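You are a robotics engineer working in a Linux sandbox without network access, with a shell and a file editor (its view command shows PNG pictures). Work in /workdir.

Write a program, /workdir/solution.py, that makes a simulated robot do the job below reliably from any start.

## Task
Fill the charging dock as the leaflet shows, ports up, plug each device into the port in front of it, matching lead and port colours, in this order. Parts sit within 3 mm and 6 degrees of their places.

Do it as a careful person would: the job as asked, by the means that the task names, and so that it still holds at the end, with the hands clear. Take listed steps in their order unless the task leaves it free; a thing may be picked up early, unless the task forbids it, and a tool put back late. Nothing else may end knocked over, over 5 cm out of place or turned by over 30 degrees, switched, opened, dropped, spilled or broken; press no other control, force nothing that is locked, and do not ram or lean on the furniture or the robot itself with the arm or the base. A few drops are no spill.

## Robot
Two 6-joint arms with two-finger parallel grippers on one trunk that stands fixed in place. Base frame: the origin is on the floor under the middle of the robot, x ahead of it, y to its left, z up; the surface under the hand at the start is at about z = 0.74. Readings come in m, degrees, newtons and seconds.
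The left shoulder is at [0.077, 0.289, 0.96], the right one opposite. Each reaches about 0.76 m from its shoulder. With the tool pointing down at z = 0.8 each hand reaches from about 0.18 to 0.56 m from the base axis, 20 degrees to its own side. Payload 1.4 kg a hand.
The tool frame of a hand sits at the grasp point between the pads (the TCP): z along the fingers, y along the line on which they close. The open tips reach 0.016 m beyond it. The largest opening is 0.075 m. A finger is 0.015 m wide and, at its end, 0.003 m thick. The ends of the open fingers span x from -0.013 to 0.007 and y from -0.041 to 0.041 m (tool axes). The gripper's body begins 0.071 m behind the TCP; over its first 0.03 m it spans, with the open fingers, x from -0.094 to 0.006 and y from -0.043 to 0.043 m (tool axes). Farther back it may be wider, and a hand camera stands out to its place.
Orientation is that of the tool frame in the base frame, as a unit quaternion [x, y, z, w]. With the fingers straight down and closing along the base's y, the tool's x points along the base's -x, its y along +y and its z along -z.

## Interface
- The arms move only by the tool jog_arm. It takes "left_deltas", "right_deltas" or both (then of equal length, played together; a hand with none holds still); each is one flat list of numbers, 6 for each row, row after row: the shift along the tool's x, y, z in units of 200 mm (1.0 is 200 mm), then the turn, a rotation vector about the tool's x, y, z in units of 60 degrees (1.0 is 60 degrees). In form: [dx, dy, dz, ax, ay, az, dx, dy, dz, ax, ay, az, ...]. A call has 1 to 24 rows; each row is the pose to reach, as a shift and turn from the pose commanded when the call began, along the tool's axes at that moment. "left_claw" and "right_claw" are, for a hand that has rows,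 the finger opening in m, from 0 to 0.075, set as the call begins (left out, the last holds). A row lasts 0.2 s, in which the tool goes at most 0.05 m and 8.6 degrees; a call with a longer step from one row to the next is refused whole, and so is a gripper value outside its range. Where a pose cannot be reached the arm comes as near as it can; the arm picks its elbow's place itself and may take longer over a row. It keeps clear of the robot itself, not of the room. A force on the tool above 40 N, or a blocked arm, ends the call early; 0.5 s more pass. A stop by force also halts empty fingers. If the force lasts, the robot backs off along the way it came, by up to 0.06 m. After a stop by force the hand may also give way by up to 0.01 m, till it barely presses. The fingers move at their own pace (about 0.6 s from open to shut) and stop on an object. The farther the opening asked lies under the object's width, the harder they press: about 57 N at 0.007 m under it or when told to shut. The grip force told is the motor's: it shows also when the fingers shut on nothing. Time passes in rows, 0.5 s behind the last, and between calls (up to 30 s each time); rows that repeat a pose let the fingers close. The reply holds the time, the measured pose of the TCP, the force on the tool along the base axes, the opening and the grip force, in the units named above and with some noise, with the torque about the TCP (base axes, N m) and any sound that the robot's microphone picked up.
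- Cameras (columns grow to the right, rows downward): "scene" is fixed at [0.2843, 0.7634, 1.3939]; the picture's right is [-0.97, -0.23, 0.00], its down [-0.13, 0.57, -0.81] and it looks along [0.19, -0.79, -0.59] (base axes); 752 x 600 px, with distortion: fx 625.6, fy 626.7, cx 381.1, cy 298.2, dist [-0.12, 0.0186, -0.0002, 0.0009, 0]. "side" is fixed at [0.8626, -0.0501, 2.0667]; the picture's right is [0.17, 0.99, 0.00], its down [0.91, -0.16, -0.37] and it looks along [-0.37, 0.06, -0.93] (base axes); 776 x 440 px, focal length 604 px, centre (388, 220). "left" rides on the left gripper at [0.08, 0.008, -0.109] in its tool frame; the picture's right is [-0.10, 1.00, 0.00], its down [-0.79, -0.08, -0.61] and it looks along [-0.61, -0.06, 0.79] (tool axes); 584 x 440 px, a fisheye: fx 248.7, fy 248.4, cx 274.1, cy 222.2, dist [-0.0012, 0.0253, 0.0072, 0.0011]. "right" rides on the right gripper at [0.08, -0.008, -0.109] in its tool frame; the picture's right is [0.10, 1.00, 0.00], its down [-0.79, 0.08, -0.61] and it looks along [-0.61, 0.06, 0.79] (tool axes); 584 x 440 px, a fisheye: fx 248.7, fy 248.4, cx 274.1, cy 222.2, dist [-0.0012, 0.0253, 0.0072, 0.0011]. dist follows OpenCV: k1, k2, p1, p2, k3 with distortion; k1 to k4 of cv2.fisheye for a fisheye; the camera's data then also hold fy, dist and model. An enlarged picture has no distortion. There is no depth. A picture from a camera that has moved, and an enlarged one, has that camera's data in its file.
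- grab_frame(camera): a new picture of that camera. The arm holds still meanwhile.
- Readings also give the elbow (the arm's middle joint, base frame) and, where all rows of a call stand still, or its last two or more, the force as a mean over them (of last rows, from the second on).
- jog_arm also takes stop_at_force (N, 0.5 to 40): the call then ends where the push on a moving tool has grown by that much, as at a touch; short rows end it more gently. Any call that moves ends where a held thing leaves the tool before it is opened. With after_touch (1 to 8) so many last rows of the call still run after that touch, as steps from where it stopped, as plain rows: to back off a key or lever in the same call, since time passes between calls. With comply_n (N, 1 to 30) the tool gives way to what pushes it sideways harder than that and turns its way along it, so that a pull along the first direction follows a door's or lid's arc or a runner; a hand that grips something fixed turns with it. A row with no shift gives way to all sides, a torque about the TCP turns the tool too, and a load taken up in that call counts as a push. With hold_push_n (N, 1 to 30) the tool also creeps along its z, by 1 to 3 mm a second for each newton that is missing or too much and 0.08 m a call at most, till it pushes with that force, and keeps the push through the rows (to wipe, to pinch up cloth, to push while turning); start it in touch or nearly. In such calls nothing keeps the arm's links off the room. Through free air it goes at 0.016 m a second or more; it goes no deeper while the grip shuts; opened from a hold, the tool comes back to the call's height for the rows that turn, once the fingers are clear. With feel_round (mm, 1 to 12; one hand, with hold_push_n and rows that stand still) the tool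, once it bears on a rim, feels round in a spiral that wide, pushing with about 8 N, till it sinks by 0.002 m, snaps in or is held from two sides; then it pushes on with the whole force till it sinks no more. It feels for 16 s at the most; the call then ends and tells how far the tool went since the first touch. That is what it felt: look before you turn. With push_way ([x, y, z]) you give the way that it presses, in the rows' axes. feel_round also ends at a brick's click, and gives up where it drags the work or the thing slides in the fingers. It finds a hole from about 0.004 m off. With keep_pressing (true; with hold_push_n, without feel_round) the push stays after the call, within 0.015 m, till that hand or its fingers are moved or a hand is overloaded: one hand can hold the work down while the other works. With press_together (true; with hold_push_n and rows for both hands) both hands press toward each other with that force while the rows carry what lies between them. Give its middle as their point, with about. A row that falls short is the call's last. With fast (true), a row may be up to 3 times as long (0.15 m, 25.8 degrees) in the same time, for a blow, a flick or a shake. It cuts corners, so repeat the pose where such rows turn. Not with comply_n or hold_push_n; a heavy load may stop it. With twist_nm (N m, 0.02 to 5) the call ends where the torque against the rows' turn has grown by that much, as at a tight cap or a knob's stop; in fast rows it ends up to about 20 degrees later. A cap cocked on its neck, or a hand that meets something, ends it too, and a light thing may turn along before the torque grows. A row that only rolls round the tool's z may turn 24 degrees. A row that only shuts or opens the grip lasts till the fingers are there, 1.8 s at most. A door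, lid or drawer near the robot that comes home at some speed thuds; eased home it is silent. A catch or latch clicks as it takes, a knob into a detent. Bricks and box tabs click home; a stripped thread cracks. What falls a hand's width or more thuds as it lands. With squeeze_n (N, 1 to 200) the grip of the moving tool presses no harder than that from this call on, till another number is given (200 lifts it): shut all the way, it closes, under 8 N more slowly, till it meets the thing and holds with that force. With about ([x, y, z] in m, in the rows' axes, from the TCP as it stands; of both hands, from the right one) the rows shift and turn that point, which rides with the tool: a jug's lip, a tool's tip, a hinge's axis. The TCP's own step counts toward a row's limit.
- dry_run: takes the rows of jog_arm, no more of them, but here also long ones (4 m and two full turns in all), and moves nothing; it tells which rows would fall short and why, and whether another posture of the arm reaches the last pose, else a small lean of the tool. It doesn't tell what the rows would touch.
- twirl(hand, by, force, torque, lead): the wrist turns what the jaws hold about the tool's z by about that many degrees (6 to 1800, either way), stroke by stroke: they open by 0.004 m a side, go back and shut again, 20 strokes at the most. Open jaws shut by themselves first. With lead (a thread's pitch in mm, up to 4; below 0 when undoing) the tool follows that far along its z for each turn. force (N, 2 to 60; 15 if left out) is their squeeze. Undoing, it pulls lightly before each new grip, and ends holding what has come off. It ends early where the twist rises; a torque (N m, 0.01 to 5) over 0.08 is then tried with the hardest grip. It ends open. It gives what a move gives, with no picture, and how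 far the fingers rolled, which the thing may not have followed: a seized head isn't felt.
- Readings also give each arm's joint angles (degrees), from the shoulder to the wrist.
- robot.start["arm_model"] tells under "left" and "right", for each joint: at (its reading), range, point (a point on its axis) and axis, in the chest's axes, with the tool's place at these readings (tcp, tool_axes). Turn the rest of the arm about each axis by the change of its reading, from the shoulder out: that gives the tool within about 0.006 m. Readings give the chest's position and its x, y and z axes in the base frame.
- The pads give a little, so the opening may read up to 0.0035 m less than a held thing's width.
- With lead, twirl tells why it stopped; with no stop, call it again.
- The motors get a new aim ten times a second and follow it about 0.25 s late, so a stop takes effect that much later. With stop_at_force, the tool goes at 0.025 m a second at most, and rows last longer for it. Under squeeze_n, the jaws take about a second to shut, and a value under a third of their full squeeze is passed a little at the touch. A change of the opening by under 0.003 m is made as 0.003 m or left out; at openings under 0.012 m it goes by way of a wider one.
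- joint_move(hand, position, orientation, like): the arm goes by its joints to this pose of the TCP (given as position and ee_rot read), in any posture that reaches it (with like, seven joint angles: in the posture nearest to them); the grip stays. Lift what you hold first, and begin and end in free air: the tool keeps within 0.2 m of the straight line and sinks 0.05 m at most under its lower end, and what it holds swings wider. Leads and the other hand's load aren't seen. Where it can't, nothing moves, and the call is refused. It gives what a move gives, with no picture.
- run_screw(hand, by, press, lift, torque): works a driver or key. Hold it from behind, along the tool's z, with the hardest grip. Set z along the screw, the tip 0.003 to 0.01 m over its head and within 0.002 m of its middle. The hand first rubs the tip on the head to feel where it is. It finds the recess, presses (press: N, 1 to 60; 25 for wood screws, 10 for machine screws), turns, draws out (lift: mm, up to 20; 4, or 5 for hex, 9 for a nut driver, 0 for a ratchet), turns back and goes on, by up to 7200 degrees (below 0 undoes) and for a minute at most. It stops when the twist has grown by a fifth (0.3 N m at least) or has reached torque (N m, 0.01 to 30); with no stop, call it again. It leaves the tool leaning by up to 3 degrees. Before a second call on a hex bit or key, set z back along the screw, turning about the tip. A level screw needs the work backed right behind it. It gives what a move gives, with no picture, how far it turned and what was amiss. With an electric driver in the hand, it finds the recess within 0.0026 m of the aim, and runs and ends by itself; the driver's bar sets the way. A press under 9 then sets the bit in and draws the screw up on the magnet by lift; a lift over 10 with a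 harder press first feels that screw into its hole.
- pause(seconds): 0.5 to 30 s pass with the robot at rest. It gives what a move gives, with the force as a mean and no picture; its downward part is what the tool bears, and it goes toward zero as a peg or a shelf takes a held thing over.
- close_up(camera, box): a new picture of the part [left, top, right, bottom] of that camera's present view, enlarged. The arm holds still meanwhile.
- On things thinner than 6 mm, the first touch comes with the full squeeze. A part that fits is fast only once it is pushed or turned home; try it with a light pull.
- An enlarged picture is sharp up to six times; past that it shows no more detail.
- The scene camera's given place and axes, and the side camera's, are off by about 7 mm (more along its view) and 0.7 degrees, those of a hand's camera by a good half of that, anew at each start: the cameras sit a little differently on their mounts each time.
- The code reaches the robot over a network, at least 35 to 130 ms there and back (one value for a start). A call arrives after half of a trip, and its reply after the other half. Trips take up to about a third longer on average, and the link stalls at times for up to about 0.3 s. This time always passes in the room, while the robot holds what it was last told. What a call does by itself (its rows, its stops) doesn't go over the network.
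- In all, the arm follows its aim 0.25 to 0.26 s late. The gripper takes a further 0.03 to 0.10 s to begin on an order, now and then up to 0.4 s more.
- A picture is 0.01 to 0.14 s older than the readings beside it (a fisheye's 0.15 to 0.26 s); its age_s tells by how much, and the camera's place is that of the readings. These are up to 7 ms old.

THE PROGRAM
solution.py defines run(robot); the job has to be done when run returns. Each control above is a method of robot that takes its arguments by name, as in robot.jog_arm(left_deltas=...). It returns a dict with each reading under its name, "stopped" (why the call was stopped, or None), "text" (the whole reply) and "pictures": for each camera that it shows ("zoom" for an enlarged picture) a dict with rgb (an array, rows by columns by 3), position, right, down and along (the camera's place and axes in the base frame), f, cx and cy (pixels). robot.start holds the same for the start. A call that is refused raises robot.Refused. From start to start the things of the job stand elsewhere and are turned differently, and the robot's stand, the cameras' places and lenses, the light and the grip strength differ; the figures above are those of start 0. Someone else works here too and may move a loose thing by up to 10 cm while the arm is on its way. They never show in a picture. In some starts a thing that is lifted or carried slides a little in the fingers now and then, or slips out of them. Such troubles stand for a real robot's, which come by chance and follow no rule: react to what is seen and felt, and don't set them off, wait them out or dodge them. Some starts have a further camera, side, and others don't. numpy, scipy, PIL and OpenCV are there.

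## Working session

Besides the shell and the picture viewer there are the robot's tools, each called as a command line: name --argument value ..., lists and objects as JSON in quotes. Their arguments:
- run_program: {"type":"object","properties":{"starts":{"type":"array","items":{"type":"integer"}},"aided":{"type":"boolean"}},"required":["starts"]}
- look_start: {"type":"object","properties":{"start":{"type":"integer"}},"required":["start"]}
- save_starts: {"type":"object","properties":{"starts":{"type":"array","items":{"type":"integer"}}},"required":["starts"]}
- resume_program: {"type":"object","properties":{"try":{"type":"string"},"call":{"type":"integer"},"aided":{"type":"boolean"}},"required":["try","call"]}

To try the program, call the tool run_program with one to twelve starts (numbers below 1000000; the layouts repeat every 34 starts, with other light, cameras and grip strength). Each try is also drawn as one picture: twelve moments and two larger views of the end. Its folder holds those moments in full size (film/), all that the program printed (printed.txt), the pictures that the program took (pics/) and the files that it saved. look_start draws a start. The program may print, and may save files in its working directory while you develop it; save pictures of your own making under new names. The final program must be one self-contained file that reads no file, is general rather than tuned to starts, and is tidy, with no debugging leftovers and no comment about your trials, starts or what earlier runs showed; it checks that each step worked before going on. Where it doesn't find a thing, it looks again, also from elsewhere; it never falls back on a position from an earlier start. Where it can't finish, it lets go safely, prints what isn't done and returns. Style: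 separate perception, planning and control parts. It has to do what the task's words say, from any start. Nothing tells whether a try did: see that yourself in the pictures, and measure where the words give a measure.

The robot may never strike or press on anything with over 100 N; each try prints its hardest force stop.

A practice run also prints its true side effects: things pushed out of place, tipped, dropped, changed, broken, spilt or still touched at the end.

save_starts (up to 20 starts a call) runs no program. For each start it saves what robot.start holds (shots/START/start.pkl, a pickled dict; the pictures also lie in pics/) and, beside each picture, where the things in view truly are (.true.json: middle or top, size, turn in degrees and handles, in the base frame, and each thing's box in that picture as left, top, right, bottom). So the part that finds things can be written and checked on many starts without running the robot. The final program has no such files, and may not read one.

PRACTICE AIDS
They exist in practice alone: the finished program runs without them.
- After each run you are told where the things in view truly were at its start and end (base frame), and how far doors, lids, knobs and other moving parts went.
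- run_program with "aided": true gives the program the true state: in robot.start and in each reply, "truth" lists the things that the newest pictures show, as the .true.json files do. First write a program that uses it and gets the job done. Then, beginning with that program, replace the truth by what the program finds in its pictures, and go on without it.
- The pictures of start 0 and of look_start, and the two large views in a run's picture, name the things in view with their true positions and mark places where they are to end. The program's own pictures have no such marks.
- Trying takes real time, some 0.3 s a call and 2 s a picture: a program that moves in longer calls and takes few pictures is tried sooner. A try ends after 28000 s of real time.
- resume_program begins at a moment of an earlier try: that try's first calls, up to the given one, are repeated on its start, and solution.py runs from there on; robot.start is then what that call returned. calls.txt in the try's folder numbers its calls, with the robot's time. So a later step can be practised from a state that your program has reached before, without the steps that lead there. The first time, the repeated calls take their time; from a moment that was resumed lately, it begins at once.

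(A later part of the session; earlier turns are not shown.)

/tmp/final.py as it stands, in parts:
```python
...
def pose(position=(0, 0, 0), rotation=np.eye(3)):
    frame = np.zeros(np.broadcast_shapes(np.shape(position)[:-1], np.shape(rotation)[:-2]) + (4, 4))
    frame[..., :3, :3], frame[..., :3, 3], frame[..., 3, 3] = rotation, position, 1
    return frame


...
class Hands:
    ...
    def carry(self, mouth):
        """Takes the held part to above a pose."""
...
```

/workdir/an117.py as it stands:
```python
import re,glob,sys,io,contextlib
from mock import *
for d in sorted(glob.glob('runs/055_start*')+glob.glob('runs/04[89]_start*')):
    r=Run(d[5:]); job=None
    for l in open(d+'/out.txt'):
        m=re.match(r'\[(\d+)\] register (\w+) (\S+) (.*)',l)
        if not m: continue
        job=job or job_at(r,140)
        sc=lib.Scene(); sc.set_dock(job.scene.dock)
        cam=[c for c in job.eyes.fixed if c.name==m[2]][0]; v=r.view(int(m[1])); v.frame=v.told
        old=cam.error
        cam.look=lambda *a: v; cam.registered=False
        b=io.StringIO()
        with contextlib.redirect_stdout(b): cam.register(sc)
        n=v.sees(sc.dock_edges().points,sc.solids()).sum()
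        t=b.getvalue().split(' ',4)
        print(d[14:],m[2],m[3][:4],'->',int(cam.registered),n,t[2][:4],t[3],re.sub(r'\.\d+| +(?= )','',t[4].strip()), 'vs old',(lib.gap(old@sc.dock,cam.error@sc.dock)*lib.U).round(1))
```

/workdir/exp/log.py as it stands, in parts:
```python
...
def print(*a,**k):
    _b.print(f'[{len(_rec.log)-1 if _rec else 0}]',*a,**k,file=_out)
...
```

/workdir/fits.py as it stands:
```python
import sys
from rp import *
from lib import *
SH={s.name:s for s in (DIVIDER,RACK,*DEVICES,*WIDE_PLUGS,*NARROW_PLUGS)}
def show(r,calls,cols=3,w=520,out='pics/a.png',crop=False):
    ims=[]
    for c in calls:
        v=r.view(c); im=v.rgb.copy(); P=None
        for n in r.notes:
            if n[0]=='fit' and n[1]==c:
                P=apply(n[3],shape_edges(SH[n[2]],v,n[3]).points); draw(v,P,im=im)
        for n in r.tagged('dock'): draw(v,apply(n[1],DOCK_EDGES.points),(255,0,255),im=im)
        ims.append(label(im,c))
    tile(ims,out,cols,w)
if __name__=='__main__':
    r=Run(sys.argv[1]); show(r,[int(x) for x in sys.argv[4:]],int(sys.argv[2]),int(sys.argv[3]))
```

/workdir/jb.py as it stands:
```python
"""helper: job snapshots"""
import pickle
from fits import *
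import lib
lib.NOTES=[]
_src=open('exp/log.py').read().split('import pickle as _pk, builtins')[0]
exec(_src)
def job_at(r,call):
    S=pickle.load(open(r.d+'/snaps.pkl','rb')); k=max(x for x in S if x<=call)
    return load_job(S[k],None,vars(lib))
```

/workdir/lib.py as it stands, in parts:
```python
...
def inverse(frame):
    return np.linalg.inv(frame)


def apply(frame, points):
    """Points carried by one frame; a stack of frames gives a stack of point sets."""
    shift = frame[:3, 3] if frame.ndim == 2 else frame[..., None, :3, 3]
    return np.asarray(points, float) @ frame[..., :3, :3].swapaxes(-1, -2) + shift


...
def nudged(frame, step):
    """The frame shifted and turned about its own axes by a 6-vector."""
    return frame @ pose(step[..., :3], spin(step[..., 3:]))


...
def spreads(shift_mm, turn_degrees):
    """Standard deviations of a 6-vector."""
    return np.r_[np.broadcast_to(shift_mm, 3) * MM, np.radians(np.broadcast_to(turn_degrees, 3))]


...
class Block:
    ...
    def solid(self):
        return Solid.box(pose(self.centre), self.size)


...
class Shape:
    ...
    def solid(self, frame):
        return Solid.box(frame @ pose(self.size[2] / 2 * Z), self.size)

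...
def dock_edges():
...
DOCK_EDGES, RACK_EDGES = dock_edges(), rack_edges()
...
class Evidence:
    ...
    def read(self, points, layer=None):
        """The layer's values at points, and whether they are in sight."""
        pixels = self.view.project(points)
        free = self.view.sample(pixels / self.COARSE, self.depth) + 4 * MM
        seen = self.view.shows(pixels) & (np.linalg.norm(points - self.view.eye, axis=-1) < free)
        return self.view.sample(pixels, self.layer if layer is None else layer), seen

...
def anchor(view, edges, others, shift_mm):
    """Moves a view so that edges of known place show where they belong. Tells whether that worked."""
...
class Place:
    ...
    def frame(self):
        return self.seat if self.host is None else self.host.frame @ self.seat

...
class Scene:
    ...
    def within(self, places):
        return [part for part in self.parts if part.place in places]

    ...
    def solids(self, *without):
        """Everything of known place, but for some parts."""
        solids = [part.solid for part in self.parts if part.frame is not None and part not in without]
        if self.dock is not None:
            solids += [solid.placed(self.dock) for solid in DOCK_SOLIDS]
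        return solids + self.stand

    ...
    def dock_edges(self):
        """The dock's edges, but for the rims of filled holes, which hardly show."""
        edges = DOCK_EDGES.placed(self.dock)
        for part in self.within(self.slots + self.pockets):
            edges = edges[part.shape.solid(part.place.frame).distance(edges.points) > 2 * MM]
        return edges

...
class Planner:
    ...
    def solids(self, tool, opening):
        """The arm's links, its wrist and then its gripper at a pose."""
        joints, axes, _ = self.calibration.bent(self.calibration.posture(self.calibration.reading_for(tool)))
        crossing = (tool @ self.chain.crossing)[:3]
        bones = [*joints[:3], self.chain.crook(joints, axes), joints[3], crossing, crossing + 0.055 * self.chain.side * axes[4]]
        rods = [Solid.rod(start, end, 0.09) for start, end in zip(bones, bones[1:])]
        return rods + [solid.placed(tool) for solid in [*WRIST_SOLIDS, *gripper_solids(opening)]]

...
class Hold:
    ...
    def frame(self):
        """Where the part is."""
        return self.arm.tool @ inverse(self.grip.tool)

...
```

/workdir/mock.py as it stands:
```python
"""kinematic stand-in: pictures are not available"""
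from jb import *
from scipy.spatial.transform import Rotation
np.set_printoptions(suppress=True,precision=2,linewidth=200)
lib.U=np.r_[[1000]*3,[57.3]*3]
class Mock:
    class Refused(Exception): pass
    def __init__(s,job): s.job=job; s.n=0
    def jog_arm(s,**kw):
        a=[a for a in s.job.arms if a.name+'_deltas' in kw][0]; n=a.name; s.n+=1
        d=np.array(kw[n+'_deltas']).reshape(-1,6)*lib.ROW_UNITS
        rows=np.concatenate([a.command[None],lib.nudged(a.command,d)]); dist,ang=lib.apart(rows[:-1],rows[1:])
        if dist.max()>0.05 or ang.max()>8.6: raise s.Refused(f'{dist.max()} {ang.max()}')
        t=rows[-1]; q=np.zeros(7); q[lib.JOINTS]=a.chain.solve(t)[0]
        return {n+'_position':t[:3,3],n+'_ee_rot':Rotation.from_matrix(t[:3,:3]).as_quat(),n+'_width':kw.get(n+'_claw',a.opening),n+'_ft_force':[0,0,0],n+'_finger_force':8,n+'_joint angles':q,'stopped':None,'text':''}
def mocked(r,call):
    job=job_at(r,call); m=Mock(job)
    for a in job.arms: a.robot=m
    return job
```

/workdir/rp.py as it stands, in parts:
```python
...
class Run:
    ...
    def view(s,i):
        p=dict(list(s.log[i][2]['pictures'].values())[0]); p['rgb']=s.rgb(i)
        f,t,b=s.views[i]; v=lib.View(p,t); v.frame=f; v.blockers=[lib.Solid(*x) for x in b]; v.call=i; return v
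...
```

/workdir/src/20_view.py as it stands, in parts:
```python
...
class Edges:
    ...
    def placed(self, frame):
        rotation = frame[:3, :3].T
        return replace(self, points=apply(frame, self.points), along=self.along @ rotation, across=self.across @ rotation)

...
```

```bash
cd /workdir && sed -i 's/k=max(x for x in S if x<=call)/k=max([x for x in S if x<=call] or [min(S)])/' jb.py && time python3 an117.py
```

```text
82 scene 0.74 -> 1 651 0.68 443 [-1 3 1 -0 0 -0] vs old [-0.1  0.6  0.2 -0.   0.   0. ]
82 side 1.0 -> 1 772 0.95 737 [-1 7 0 -0 0 -1] vs old [-0.3 -0.4  1.4 -0.2 -0.  -0.1]
83 scene 0.97 -> 1 423 0.96 404 [-4 -8 4 0 0 0] vs old [ 0.1  0.2 -0.1  0.  -0.  -0. ]
83 side 0.99 -> 1 772 0.99 769 [-2 -8 -5 -0 0 0] vs old [-0.  -0.  -0.1 -0.  -0.   0. ]
84 scene 0.99 -> 1 772 0.95 736 [ -7 -31 11 0 0 -0 ] vs old [-0.1 -0.4  0.1 -0.  -0.   0. ]
84 side 0.99 -> 1 772 0.99 771 [ -8 -42 12 -0 0 0 ] vs old [ 0.6 -1.3 -3.2 -0.5 -0.  -0.1]
85 scene 1.0 -> 1 772 0.99 769 [-0 -2 -5 0 -0 0] vs old [ 0.   0.1  0.1  0.   0.  -0. ]
85 side 1.0 -> 1 772 0.99 770 [-10 -4 12 0 0 -0] vs old [ 0.  -0.  -0.1 -0.1  0.  -0. ]
86 scene 1.0 -> 1 772 0.99 763 [ 2 -8 6 -0 -0 0] vs old [-0. -0.  0. -0. -0. -0.]
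86 side 0.0 -> 0 0 0.0 0 [ 0. 0. 0. 0. 0. -0.] vs old [ 0.  0.  0.  0.  0. -0.]
87 scene 1.0 -> 1 772 0.94 729 [ -6 -20 -10 0 0 0] vs old [-0.  -0.2 -0.1 -0.  -0.   0. ]
87 side 1.0 -> 1 772 0.99 770 [ -0 -16 1 0 0 0] vs old [ 0.4 -0.4 -1.3 -0.3 -0.  -0.1]
88 scene 1.0 -> 0 59 1.0 56 [ 1 -7 -5 0 -0 0] vs old [ 0. -0.  0. -0.  0. -0.]
88 side 1.0 -> 1 772 0.99 771 [ 6 2 6 -0 0 0] vs old [ 0.   0.   0.1  0.1 -0.1 -0. ]
89 scene 0.82 -> 1 734 0.77 567 [ 0 -2 -1 0 0 0] vs old [ 0.3 -0.7 -0.3 -0.   0.   0. ]
89 side 1.0 -> 1 772 0.99 771 [17 -8 -2 -0 -0 -0] vs old [ 0.   0.   0.1 -0.1 -0.1  0. ]
90 scene 0.83 -> 1 772 0.73 565 [ 8 23 11 -0 0 0] vs old [ 0.2  0.5  0.2  0.  -0.1 -0. ]
90 side 1.0 -> 1 772 0.99 769 [ 1 30 -0 0 0 0] vs old [-0.3  0.5  0.7  0.1 -0.   0. ]
91 scene 0.87 -> 1 772 0.78 607 [ 1 -1 26 -0 0 0] vs old [-0.  -0.6 -0.2  0.  -0.1  0. ]
91 side 1.0 -> 1 772 1.0 772 [-1 -0 3 0 0 0] vs old [ 0.   0.  -0.1 -0.1 -0.  -0. ]
92 scene 0.94 -> 1 772 0.92 711 [-0 2 1 0 0 -0] vs old [ 0.3  2.1  1.4  0.1 -0.  -0. ]
92 side 1.0 -> 1 772 1.0 772 [ 9 -14 8 0 -0 0] vs old [ 0.1 -0.  -0.3 -0.3 -0.2 -0. ]
93 scene 1.0 -> 1 772 1.0 772 [ 1 -2 2 0 -0 -0] vs old [-0.   0.  -0.1 -0.   0.   0. ]
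93 side 0.0 -> 0 0 0.0 0 [0. 0. 0. 0. 0. 0.] vs old [0. 0. 0. 0. 0. 0.]
100 scene 1.0 -> 1 772 0.99 768 [ 4 8 -5 -0 0 0] vs old [ 0.  0. -0.  0. -0. -0.]
100 side 0.99 -> 1 772 0.97 751 [ 8 22 1 0 0 0] vs old [ 0.  -0.1 -0.2  0.4 -0.3  0. ]
101 scene 1.0 -> 1 772 0.99 771 [-2 4 7 -0 0 -0] vs old [-0.   0.1  0.2  0.  -0.   0. ]
101 side 1.0 -> 1 772 0.99 767 [-2 3 2 -0 0 -0] vs old [ 0.1  0.  -0.5  0.4 -0.1  0.1]
102 scene 1.0 -> 1 772 0.99 771 [ 1 7 9 -0 -0 0] vs old [ 0.1  0.3  0.3  0.  -0.  -0. ]
102 side 1.0 -> 1 772 0.99 770 [ 5 21 -7 -0. 0 0] vs old [-0.2  0.2  0.8  0.3 -0.   0.1]
103 scene 0.99 -> 1 772 0.98 761 [ 0 0 -1 -0 -0 -0] vs old [-0.3  0.5 -0.5  0.  -0.  -0. ]
103 side 0.99 -> 1 772 0.99 767 [-17 -1 7 -0 0 0] vs old [-0.1  0.   0.  -0.1  0.2 -0. ]
104 scene 0.90 -> 1 772 0.86 670 [-0 21 11 -0 -0 -0] vs old [ 0.   0.3  0.1  0.  -0.  -0. ]
104 side 0.99 -> 1 772 0.98 764 [-12 19 -4 0 0 -0] vs old [-0.  -0.1  0.1  0.5  0.3  0.1]
105 scene 0.0 -> 0 89 1.0 76 [-3 5 -2 -0 -0 0] vs old [0. 0. 0. 0. 0. 0.]
105 side 1.0 -> 1 772 1.0 772 [-0 0 -3 -0 -0 -0] vs old [ 0.   0.  -0.1 -0.   0.   0. ]
94 scene 1.0 -> 1 772 0.99 769 [-13 -38 16 0 1 0] vs old [ 0.1  0.1 -0.1  0.  -0.   0. ]
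94 side 1.0 -> 1 772 0.99 771 [-15 -38 -3 0 0 0] vs old [ 0.6 -0.5 -2.  -0.4  0.1 -0.1]
95 scene 0.98 -> 1 772 0.96 744 [-21 -32 11 -0 -0 -1] vs old [-0.2 -0.3  0.1 -0.  -0.  -0. ]
95 side 0.99 -> 1 772 0.99 768 [-31 -19 0 0 0 -0] vs old [ 0.4 -0.5 -1.7 -0.3  0.2 -0.1]
96 scene 0.99 -> 1 772 0.98 762 [-4 12 17 0 0 -0] vs old [ 0.  -0.1 -0.1 -0.  -0.   0. ]
96 side 1.0 -> 1 772 0.99 771 [-3 8. 5 -0 0 -0] vs old [ 0.   0.  -0.2  0.2  0.   0. ]
97 scene 1.0 -> 1 772 0.99 768 [-3 -7 2 -0 0 -0] vs old [-0.1 -0.3  0.1 -0.  -0.  -0. ]
97 side 1.0 -> 1 772 0.99 771 [ 4 8 7 0 0 -0] vs old [ 0.1 -0.  -0.1  0.1 -0.3  0. ]
98 scene 1.0 -> 1 750 0.99 748 [ 1 1 -1 -0 0 0] vs old [-0.3 -0.4  0.2 -0.  -0.  -0. ]
98 side 1.0 -> 1 772 0.99 767 [-0 2 8 -0 0 -0 ] vs old [ 0.   0.  -0.1  0.  -0.1  0. ]
99 scene 1.0 -> 1 772 1.0 772 [-0 -0 -1 -0 0 -0 ] vs old [ 0.  0.  0.  0. -0.  0.]
99 side 1.0 -> 1 772 0.98 759 [ 4 5 3 -0 0 -0] vs old [ 0.1  0.2  1.   0.2 -0.3 -0. ]
106 scene 0.93 -> 1 772 0.89 689 [11 24 15 -0 0 0] vs old [-0.  -0.1 -0.1  0.  -0.1  0. ]
106 side 1.0 -> 1 772 0.99 770 [15 40 8 0 -0 0] vs old [ 0.   0.  -0.   0.3 -0.1  0.1]
107 scene 1.0 -> 1 772 0.99 767 [ 0 2 -6 -0 0 0] vs old [ 0.   0.  -0.1  0.  -0.  -0. ]
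107 side 1.0 -> 1 772 0.97 756 [-4 -1 9 0 0 0] vs old [-0.2 -0.2  0.9 -0.1 -0.  -0. ]
108 scene 0.99 -> 1 772 0.99 768 [-1 -3 -4 0 0 -0] vs old [ 0.1  0.2  0.2  0.  -0.  -0. ]
108 side 1.0 -> 1 772 0.99 771 [-5 1 0 0 0 -0] vs old [ 0.  0.  0.  0. -0.  0.]
109 scene 1.0 -> 1 772 0.99 771 [ 1 1 -1 -0 -0 -0] vs old [-0.4 -0.4  0.2 -0.  -0.  -0. ]
109 side 1.0 -> 1 772 0.99 770 [ 1 4 -7 -0 0 0] vs old [-0.1  0.2  0.5  0.1  0.1  0. ]
110 scene 0.42 -> 1 270 0.85 230 [-8 -4 -3 0 0 0] vs old [-37.4 -50.1  28.9  -2.6   1.6   2.6]
110 side 0.99 -> 1 772 0.99 766 [-0 -1 -3 0 0 -0] vs old [ 0.  -0.  -0.2 -0.1 -0.  -0. ]
111 scene 1.0 -> 1 772 1.0 772 [-1 0 1 0 0 -0] vs old [ 0.2 -0.2 -0.3 -0.  -0.1 -0. ]
111 side 1.0 -> 1 772 0.97 756 [15 -5 -2 -0 -0 0] vs old [ 0.2 -0.2  0.9 -0.  -0.4 -0. ]
112 scene 0.99 -> 1 772 0.98 763 [ 1 3 -2 -0 0 0] vs old [-0.1 -0.2  0.1 -0.  -0.  -0. ]
112 side 0.99 -> 1 772 0.99 770 [ 9 15 -7 0 -0 0] vs old [-0.1  0.2  0.2  0.  -0.   0. ]
113 scene 0.97 -> 0 122 0.96 118 [-2 4 3 0 -0 0] vs old [ 0. -0.  0.  0. -0. -0.]
113 side 1.0 -> 1 772 0.97 749 [-20 -7 -6 -0 0 0] vs old [ 0.7 -0.4  2.9 -0.5  0.5  0.1]
114 scene 1.0 -> 1 772 0.99 767 [-0 -2 1 0 -0 -0] vs old [-0. -0.  0. -0. -0.  0.]
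114 side 0.99 -> 1 772 0.98 760 [-12 -12 3 0 0 0] vs old [ 0.  -0.  -0.1 -0.1  0.  -0. ]
115 scene 1.0 -> 1 763 0.99 762 [-3 -8 12 0 0 -0] vs old [ 0.  0. -0. -0. -0. -0.]
115 side 1.0 -> 1 772 0.99 771 [17. 2 9 -0 -0 -0] vs old [ 0.1  0.   0.2  0.1 -0.3  0. ]
116 scene 0.99 -> 1 772 0.99 768 [-3 -9 -9 0 0 0] vs old [ 0.1  0.4  0.3  0.  -0.  -0. ]
116 side 1.0 -> 1 772 0.99 771 [-25 2 2 0 0 -1] vs old [-0.2  0.1  0.4  0.1  0.1  0. ]
117 scene 0.90 -> 1 671 0.90 610 [ 8 -21 -8 0 0 -0] vs old [-0.  0. -0. -0. -0.  0.]
117 side 1.0 -> 1 772 0.99 769 [ 10 -24 -1 -0 0 0] vs old [-0.2 -0.2  0.8 -0.4 -0.4 -0.1]
real	0m21.369s
user	0m21.243s
sys	0m0.358s
```

```bash
cd /workdir && cat an114.py an115.py an116.py fits.py | head -120; grep -n "anchor\|gauge\|measure\|seated" runs/055_start108/out.txt | sed -n 30,60p
```

```text
import sys
from jb import *
np.set_printoptions(suppress=True,precision=2,linewidth=200)
lib.U=np.r_[[1000]*3,[57.3]*3]
ims=[]
for a in sys.argv[1:]:
    run,c=a.split(':'); c=int(c); r=Run(run); job=job_at(r,c); v=r.view(c); sc=job.scene
    fit=[n for n in r.notes if n[0]=='fit' and n[1]==c][0]
    shape=SH[fit[2]]; others=[*sc.solids(),shape.solid(fit[3])]
    E=lib.DOCK_EDGES.placed(sc.dock); E=E[v.sees(E.points,others)]
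    m=lib.match_edges(v,E,np.eye(4),1.5*lib.MM)
    im=v.rgb.copy(); im=(255*(im/255.)**0.6).astype(np.uint8)
    draw(v,E.points,(255,0,255),im=im)
    for p in m.pixels: cv2.circle(im,tuple(int(x) for x in p),3,(0,255,0),1)
    draw(v,apply(fit[3],shape_edges(shape,v,fit[3]).points),(255,255,0),im=im)
    ims.append(label(im,a))
tile(ims,'pics/a.png',2,760)
from mock import *
for run,c in (('055_start106',755),('049_start104',350),('055_start110',2239)):
    r=Run(run); job=mocked(r,c); h=job.hands.hold
    S=pickle.load(open(r.d+'/snaps.pkl','rb')); print(run,max(x for x in S if x<=c))
    if h is None: print('no hold'); continue
    a=h.arm; obs=job.scene.obstacles(h.part)
    print(h.part.shape.name,a.name,a.aim[:3,3],h.frame[:3,3])
    for dx in (0,-0.03):
        T=lib.shifted(a.aim,lib.lattice([dx],[0],np.arange(0,0.21,0.02)))
        print(' slack',a.planner.slack(T).round(0)); print(' room',(a.planner.rooms(T,obs+a.partner.solids(),a.opening,a.load)[:,0]*1000).round(0))
import re,glob,sys
from jb import *
out=[]
for d in sorted(glob.glob('runs/055_start*')+glob.glob('runs/049_start*')):
    r=Run(d[5:]); job=job_at(r,100); ch={a.name:a.chain for a in job.arms}
    for l in open(d+'/out.txt'):
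        m=re.match(r'\[(\d+)\]\s+align',l)
        if m:
            k=int(m[1])
            while r.log[k][0]!='jog_arm': k-=1
            h='left' if 'left_deltas' in r.log[k][1] else 'right'; q=r.log[k][2]
            T=lib.pose(q[h+'_position'],Rotation.from_quat(q[h+'_ee_rot']).as_matrix())
            s=ch[h].slack(T)
            if s<4: out.append((d[-3:],k,round(float(s),1)))
print(out)
import sys
from rp import *
from lib import *
SH={s.name:s for s in (DIVIDER,RACK,*DEVICES,*WIDE_PLUGS,*NARROW_PLUGS)}
def show(r,calls,cols=3,w=520,out='pics/a.png',crop=False):
    ims=[]
    for c in calls:
        v=r.view(c); im=v.rgb.copy(); P=None
        for n in r.notes:
            if n[0]=='fit' and n[1]==c:
                P=apply(n[3],shape_edges(SH[n[2]],v,n[3]).points); draw(v,P,im=im)
        for n in r.tagged('dock'): draw(v,apply(n[1],DOCK_EDGES.points),(255,0,255),im=im)
        ims.append(label(im,c))
    tile(ims,out,cols,w)
if __name__=='__main__':
    r=Run(sys.argv[1]); show(r,[int(x) for x in sys.argv[4:]],int(sys.argv[2]),int(sys.argv[3]))
89:[157]    anchor 0.87 130 [-0.12 -0.01 -0.15  0.01 -0.01  0.01]
90:[158]    anchor 0.95 343 [ 0.37  1.41  1.22  0.07  0.1  -0.01]
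91:[158]   gauge divider 2 0.69 73 1.0 [ 0.05  0.08 -0.16  0.1   0.04 -0.16]
96:[166]    anchor 0.82 152 [ 0.71 -0.33  0.25  0.03  0.13  0.04]
97:[166]   measure divider 0.91 40 1.0 [-0.13  0.27 -0.1  -0.35 -0.03 -0.55]
99:[171]    anchor 0.85 135 [ 0.77  0.98  2.16  0.34 -0.02 -0.23]
100:[171]   measure divider 0.8 35 0.52 [-0.3   0.28 -0.39  0.29  0.43  0.1 ]
103:[179]    anchor 0.91 127 [-0.77 -1.11 -0.88 -0.1  -0.08 -0.24]
104:[180]    anchor 0.91 304 [ 0.49  1.77  1.54  0.05  0.07 -0.  ]
105:[180]   gauge divider 2 0.74 76 1.0 [ 0.87 -0.33  0.28 -0.6  -0.62  0.04]
110:[185]    anchor 0.83 119 [ 0.25  0.76  0.95  0.04 -0.03  0.03]
111:[186]    anchor 0.91 287 [ 0.51  1.78  1.56  0.06  0.08 -0.  ]
112:[186]   gauge divider 2 0.74 76 1.0 [ 0.48  0.06  0.35  0.16 -0.01 -0.28]
119:[196]    anchor 0.8 160 [0.07 1.1  0.39 0.02 0.11 0.21]
120:[196]   measure divider 0.84 37 1.0 [ 0.02  0.63  0.05  2.75 -0.1  -0.06]
122:[201]    anchor 0.81 96 [ 0.76 -1.49 -1.12 -0.12 -0.35 -0.32]
123:[201]   measure divider 0.83 43 0.0 [ 0.    0.04  0.27 -0.78  0.16 -0.29]
126:[208]    anchor 0.78 62 [ 0.33 -0.27 -1.06  0.16  0.02 -0.21]
127:[208]   gauge divider 1 0.75 39 0.89 [-0.08 -0.79  0.   -0.69  0.09 -0.06]
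132:[213]    anchor 0.85 72 [1.42 1.72 0.35 0.03 0.07 0.16]
133:[213]   gauge divider 1 0.79 41 0.91 [-0.01 -0.18 -0.02 -0.27  0.02 -0.03]
139:[222]    anchor 0.72 89 [-0.35  0.    0.3  -0.02 -0.07  0.07]
140:[222]   measure divider 0.86 44 0.0 [ 0.82 -0.1   0.3  -3.73  0.27 -0.42]
142:[227]    anchor 0.8 146 [ 1.63 -0.37  0.07  0.25 -0.3  -0.25]
143:[227]   measure divider 0.71 32 1.0 [-0.14 -0.24 -0.11  0.22 -0.03 -0.24]
146:[235]    anchor 0.77 78 [-0.38  0.11 -0.31 -0.03 -0.08 -0.  ]
147:[236]    anchor 0.91 238 [ 0.26  1.02  0.87 -0.05  0.01 -0.01]
148:[236]   gauge divider 2 0.78 84 0.98 [-0.97 -0.24 -1.22 -0.32 -0.   -0.41]
153:[241]    anchor 0.71 69 [-0.22  0.81  0.17  0.02 -0.05  0.03]
154:[242]    anchor 0.92 229 [ 0.28  1.06  0.95 -0.04 -0.   -0.01]
155:[242]   gauge divider 2 0.81 87 0.98 [ 0.13  0.06 -0.11  0.06 -0.15 -0.08]
```

```bash
cd /workdir && cat src/70_arm.py
```

```text
# ======================================================================
# Control: one arm
# ======================================================================

ROW_UNITS = np.r_[[0.2] * 3, [np.radians(60)] * 3]


class Arm:
    """Moves one arm to true poses and takes pictures with its camera.

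    `offset` is what the calibration was last seen to miss; it fades as the hand goes elsewhere.
    """

    MOST_TRIM, NEGLIGIBLE = spreads(5, 1.5), spreads(0, 0.3)

    def __init__(self, robot, name, chain):
        self.robot, self.name, self.chain = robot, name, chain
        self.lens = View(robot.start["pictures"][name])
        self.calibration = Calibration(chain, inverse(chain.tool) @ self.lens.told)
        self.planner = Planner(chain, self.calibration)
        self.table = self.lens.table
        self.partner, self.heard = None, set()
        self.take(robot.start)
        self.command = self.reading
        self.load = NO_LOAD
        self.offset, self.trim = np.zeros(6), np.zeros(6)

    def take(self, reply):
        rotation = Rotation.from_quat(reply[f"{self.name}_ee_rot"]).as_matrix()
        self.reading = pose(reply[f"{self.name}_position"], rotation)
        self.opening = float(np.clip(reply[f"{self.name}_width"], 0, WIDE_OPEN))
        self.force, self.squeeze = np.array(reply[f"{self.name}_ft_force"]), reply[f"{self.name}_finger_force"]
        self.angles = np.array(reply[f"{self.name}_joint angles"])[JOINTS]
        self.heard |= {sound for sound in ("snap", "pop") if sound in str(reply.get("heard"))}

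    @property
    def tool(self):
        """Where the tool truly is."""
        return nudged(self.calibration.true_tool(self.reading), self.offset)

    @property
    def aim(self):
        """Where the tool would be if nothing held it back."""
        return nudged(self.calibration.true_tool(self.command), self.offset)

    def solids(self):
        return self.planner.solids(self.tool, self.opening)

    def play(self, tools, rest=1, claw=None, **options):
        """Runs through true poses, one a row, and never stretches the arm fully."""
        tools = np.concatenate([tools] + [tools[-1:]] * rest) @ inverse(nudged(np.eye(4), self.offset))
        if claw is not None:
            options[f"{self.name}_claw"] = float(np.clip(claw, 0, WIDE_OPEN))
        return self.jog(self.chain.drawn_in(self.calibration.reading_for(tools), 1.5 * MM), **options)

    def jog(self, readings, **options):
        """Runs through poses as the motors read them. Tells whether it got to the end; a hard knock is a setback."""
        for rows in np.array_split(readings, -(-len(readings) // 24)):
            deltas = (gap(self.command, rows) / ROW_UNITS).ravel().tolist()
            try:
                reply = self.robot.jog_arm(**{f"{self.name}_deltas": deltas}, **options)
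            except self.robot.Refused as refusal:
                raise Stop(f"the {self.name} arm refused a move: {refusal}") from None
            self.take(reply)
            self.command = rows[-1]
            if reply["stopped"] or "out of reach" in reply["text"]:
                self.command = self.reading
                if reply["stopped"] and "as much as was asked" in reply["stopped"]:
                    return False
                raise Stop(f"the {self.name} arm was stopped: {reply['stopped'] or 'out of reach'}")
        return True

    def slide(self, tool, step=12 * MM, **options):
        """Goes straight to a pose."""
        return self.play(line(self.aim, tool, step), **options)

    def bend_elbow(self):
        """Bends the elbow the right way again if it has gone past straight."""
        if self.angles[2] < self.chain.zero[2] + 2:
            bends = np.linspace(0, self.chain.zero[2] + 16 - self.angles[2], 16)
            tools = self.chain.forward(self.angles + np.c_[bends] * (0, -0.55, 1, 0, 0, 0))
            self.jog(tools @ inverse(tools[0]) @ self.reading)

    def travel(self, tool, solids, pace=1.0):
        """Goes to a pose by a free way."""
        self.bend_elbow()
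        corners = self.planner.route(self.aim, tool, solids + self.partner.solids(), self.opening, self.load)
        legs = [self.planner.sweep(a, b, pace * 42 * MM, pace * 7.5) for a, b in zip(corners, corners[1:])]
        rows = np.concatenate([np.concatenate([leg, leg[-1:]]) for leg in legs])
        distances, angles = apart(self.aim, rows)
        offsets = np.minimum.accumulate(np.exp(-(distances / 0.12) ** 2 - (angles / 45) ** 2))[:, None] * self.offset
        self.offset, self.trim = offsets[-1], np.zeros(6)
        self.play(nudged(rows, self.offset - offsets))
        self.catch_up(tool)

    def catch_up(self, tool, most_lag=4 * MM, most_degrees=0.8):
        """Goes on to the pose last aimed at if the arm rests far off it, as it does after a stop."""
        distance, angle = apart(self.command, self.reading)
        if distance > most_lag or angle > most_degrees:
            self.command = self.reading
            self.slide(tool)

    def settle(self, tool, swing_degrees=1.0):
        """Goes to a pose close by, rocks the joints' friction off there and makes up for any sag."""
        rocking = ((-1) ** np.arange(9) * np.linspace(1, 0, 9))[:, None] * spreads(0, swing_degrees)
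        for _ in range(2):
            self.play(np.concatenate([line(self.aim, tool, 6 * MM), nudged(tool, rocking)]), rest=0)
            lag = gap(self.command, self.reading)
            if np.all(np.abs(lag) < spreads(1.5, 0.5)):
                return
            trim = np.clip(self.trim + 0.8 * lag, -self.MOST_TRIM, self.MOST_TRIM)
            self.command, self.trim = nudged(self.command, trim - self.trim), trim

    def make_up(self, point=np.eye(4), share=1.0):
        """Adds to the coming moves a share of what a frame on the hand lags behind its aim, but for the last bit of its turn."""
        lag = gap(self.command @ point, self.reading @ point)
        lag -= np.clip(lag, -self.NEGLIGIBLE, self.NEGLIGIBLE)
        self.command = nudged(self.command @ point, lag * share) @ inverse(point)

    def set_fingers(self, opening):
        """A stop may halt the fingers, so they are then told once more."""
        try:
            self.play(self.aim[None], rest=3, claw=opening)
        except Stop:
            self.play(self.aim[None], rest=3, claw=opening)

    def reopen(self, opening, solids):
        """Changes the opening of empty fingers, first rising till they have the room."""
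        if abs(opening - self.opening) > 3 * MM:
            tools = shifted(self.aim, lattice((0, -0.03), [0], (0, 0.025, 0.05, 0.09)))
            room = np.min([self.planner.clearance(tools, solids, width) for width in np.linspace(self.opening, opening, 7)], 0)
            best = np.where(self.planner.slack(tools) > 2, np.minimum(room, 7 * MM), -1).argmax()
            if best:
                self.travel(tools[best], solids)
            self.set_fingers(opening)

    def rise(self, solids):
        """Goes up, and a little back if it must, till the hand is well clear."""
        tools = shifted(self.aim, lattice((0, -0.03), [0], np.arange(0, 0.17, 0.02)))
        room = np.minimum(self.planner.clearance(tools, solids, self.opening, self.load), Planner.MARGIN)
        best = np.where(self.planner.slack(tools) > 2, room, -1).argmax()
        if best:
            self.slide(tools[best], 20 * MM)

    def placed(self, view):
        view.frame = self.tool @ self.calibration.mount
        view.blockers = [solid.placed(self.tool) for solid in gripper_solids(self.opening)] + self.partner.solids()
        return view

    def posed(self, picture):
        view = View(picture, self.table)
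        self.reading = view.told @ inverse(self.calibration.nominal_mount)
        return self.placed(view)

    def ready(self):
        """The camera as it is now, for telling what it would see."""
        return self.placed(self.lens)

    def trust(self, view):
        """Takes the hand's pose from a view of its camera that has been set right."""
        self.offset = gap(self.calibration.true_tool(self.reading), view.frame @ inverse(self.calibration.mount))
        self.placed(view)

    def glance(self):
        """A wide picture."""
        return self.posed(self.robot.grab_frame(camera=self.name)["pictures"][self.name])

    def look(self, points, margin=6):
        """A close picture of some points, as far as the camera covers them."""
        box = self.ready().box_around(points, margin)
        return self.posed(self.robot.close_up(camera=self.name, box=box)["pictures"]["zoom"])
```

```bash
cd /workdir && cat > an118.py <<'E'
import re,glob,sys,io,contextlib
from mock import *
rng=np.random.default_rng(0)
rows=[]
for d in sorted(glob.glob('runs/%s_start*'%sys.argv[1])):
    r=Run(d[5:]); L=open(d+'/out.txt').read().split('\n'); seen=set()
    for l in L:
        m=re.match(r'\[(\d+)\]\s+gauge (.*?) (\d) ',l)
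        if not m or 'plug' in m[2]: continue
        c=int(m[1])
        while r.log[c][1].get('camera') not in ('left','right'): c-=1
        job=job_at(r,c); sc=job.scene; v=r.view(c)
        fit=[n for n in r.notes if n[0]=='fit' and n[1]==c][0]
        if np.linalg.norm((fit[3]-sc.dock)[:2,3])>0.125: continue
        key=(m[2],len(sc.within(sc.slots)))
        if key in seen: continue
        seen.add(key)
        others=[*sc.solids(),SH[m[2]].solid(fit[3])]; true=v.frame.copy(); res=[]
        start=lib.nudged(true,rng.normal(size=6)*lib.spreads(1.2,0.2))
        for E in (lib.DOCK_EDGES.placed(sc.dock),sc.dock_edges()):
            v.frame=start.copy(); b=io.StringIO()
            with contextlib.redirect_stdout(b): ok=lib.anchor(v,E,others,3.0)
            t=b.getvalue().split()
            err=(apply(v.frame@lib.inverse(true),fit[3][:3,3])-fit[3][:3,3])*1000
            res.append((ok,float(t[1]) if t else 0,int(t[2]) if t else 0,err))
        rows.append((m[2],res))
        if not res[1][0] or not res[0][0] or res[1][1]<0.65 or res[1][2]<35 or np.abs(res[1][3][:2]).max()>1.0: print(d[-3:],c,key,*[f'{x[1]} {x[2]} {x[3].round(1)}' for x in res],sep=' | ')
for n in sorted({x[0] for x in rows}):
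    R=[x[1] for x in rows if x[0]==n]
    print(n,len(R),*[(round(np.mean([x[k][1] for x in R]),2),int(np.median([x[k][2] for x in R])),np.std([x[k][3] for x in R],0).round(2)) for k in (0,1)])
E
time python3 an118.py 055
```

```text
106 | 366 | ('big battery pack', 5) | 0.5 57 [0.6 2.9 1.3] | 0.93 52 [ 0.1 -0.  -1.4]
107 | 377 | ('phone', 5) | 0.37 40 [-1.   0.8  0.6] | 0.88 37 [-1.1 -0.   0.2]
108 | 340 | ('big battery pack', 5) | 0.5 64 [-2.3  0.1  0.1] | 0.95 59 [-0. -0.  0.]
108 | 370 | ('phone', 5) | 0.49 51 [-0.4 -0.9  0.9] | 0.86 37 [-0.4  0.5  0.6]
109 | 377 | ('big battery pack', 5) | 0.46 61 [ 0.2 -1.4  1.3] | 0.9 57 [-1.1  1.9 -0.1]
109 | 406 | ('phone', 5) | 0.45 49 [ 0.7  1.2 -0.1] | 0.98 47 [-0.5  1.3 -0.5]
110 | 2376 | ('phone', 5) | 0.42 37 [-0.1 -1.9  3. ] | 0.94 34 [0.2 0.2 0.2]
111 | 279 | ('slim battery pack', 5) | 0.48 57 [2.9 1.9 1.8] | 0.81 52 [ 1.1  0.8 -1.7]
111 | 334 | ('phone', 5) | 0.47 42 [ 0.6  0.9 -1.7] | 1.0 40 [-0.   0.6 -1. ]
112 | 490 | ('big battery pack', 5) | 0.41 45 [-1.5  0.4 -0.7] | 0.67 20 [-0.  -0.1 -0.7]
113 | 310 | ('big battery pack', 5) | 0.49 64 [-0.8 -0.3  0. ] | 0.97 59 [ 0.4 -0.2 -0.5]
114 | 1278 | ('divider', 2) | 1.0 34 [-0.3  0.   0.4] | 1.0 34 [-0.3  0.   0.4]
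114 | 3136 | ('big battery pack', 5) | 0.36 35 [ 0.6 -1.9  1.9] | 0 0 [ 0.6 -1.9  1.9]
115 | 510 | ('phone', 5) | 0.39 38 [1.2 0.2 1.1] | 1.0 37 [-0.8 -0.9 -0.9]
117 | 471 | ('big battery pack', 5) | 0.48 67 [ 1.3 -1.  -0.6] | 0.89 65 [ 0.1 -0.1 -1. ]
117 | 500 | ('phone', 5) | 0.35 34 [1.6 1.8 0. ] | 0.71 32 [-0.7 -1.1 -0.5]
big battery pack 12 (np.float64(0.56), 63, array([0.94, 1.13, 0.78])) (np.float64(0.85), 58, array([0.38, 0.77, 0.77]))
divider 60 (np.float64(0.91), 115, array([0.08, 0.02, 0.07])) (np.float64(0.96), 115, array([0.08, 0.02, 0.07]))
phone 11 (np.float64(0.52), 49, array([0.7 , 0.98, 1.13])) (np.float64(0.94), 37, array([0.5 , 0.67, 0.51]))
slim battery pack 12 (np.float64(0.63), 68, array([0.86, 0.52, 0.52])) (np.float64(0.89), 54, array([0.35, 0.26, 0.55]))
speaker 12 (np.float64(0.69), 64, array([0.08, 0.11, 0.09])) (np.float64(0.92), 59, array([0.08, 0.08, 0.1 ]))
real	0m20.268s
user	0m19.788s
sys	0m0.495s
```

```bash
cd /workdir && cat > an119.py <<'E'
from mock import *
r=Run('055_start106'); job=mocked(r,755); h=job.hands.hold
job.hands.carry(lib.pose((0.31,0.012,0.74))); print('ok',h.frame[:3,3])
E
time python3 an119.py 2>&1 | tail -3; for d in runs/055_start* runs/049_start*; do echo $d $(tail -1 $d/out.txt) $(grep -c SETBACK $d/out.txt); done; python3 clean.py /tmp/final.py
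```

```text
ok [0.31 0.01 0.8 ]
runs/055_start106 [770] real 1997 cpu 415 11
runs/055_start107 [1205] real 3575 cpu 539 1
runs/055_start108 [1503] real 4099 cpu 561 1
runs/055_start109 [1269] real 3700 cpu 496 2
runs/055_start110 [3015] real 6600 cpu 1747 12
runs/055_start111 [1246] real 3664 cpu 445 1
runs/055_start112 [1147] real 3144 cpu 446 3
runs/055_start113 [1021] real 2934 cpu 329 0
runs/055_start114 [3494] real 6601 cpu 1058 11
runs/055_start115 [1422] real 4109 cpu 640 3
runs/055_start116 [1324] real 4063 cpu 517 1
runs/055_start117 [1397] real 3830 cpu 442 1
runs/049_start100 [1431] real 4994 cpu 683 1
runs/049_start101 [2003] real 6601 cpu 771 10
runs/049_start102 [1054] real 3701 cpu 377 0
runs/049_start103 [1026] real 3344 cpu 364 2
runs/049_start104 [1823] real 5969 cpu 839 6
runs/049_start105 [1097] real 3812 cpu 458 0
runs/049_start94 [1757] real 6601 cpu 801 11
runs/049_start95 [1852] real 6601 cpu 1070 5
runs/049_start96 [1885] real 4927 cpu 586 2
runs/049_start97 [1018] real 3305 cpu 383 0
runs/049_start98 [1049] real 3259 cpu 386 1
runs/049_start99 [1597] real 4255 cpu 572 3
undefined set()
3324 lines; longest 146
real	0m8.237s
user	0m8.249s
sys	0m0.192s
```

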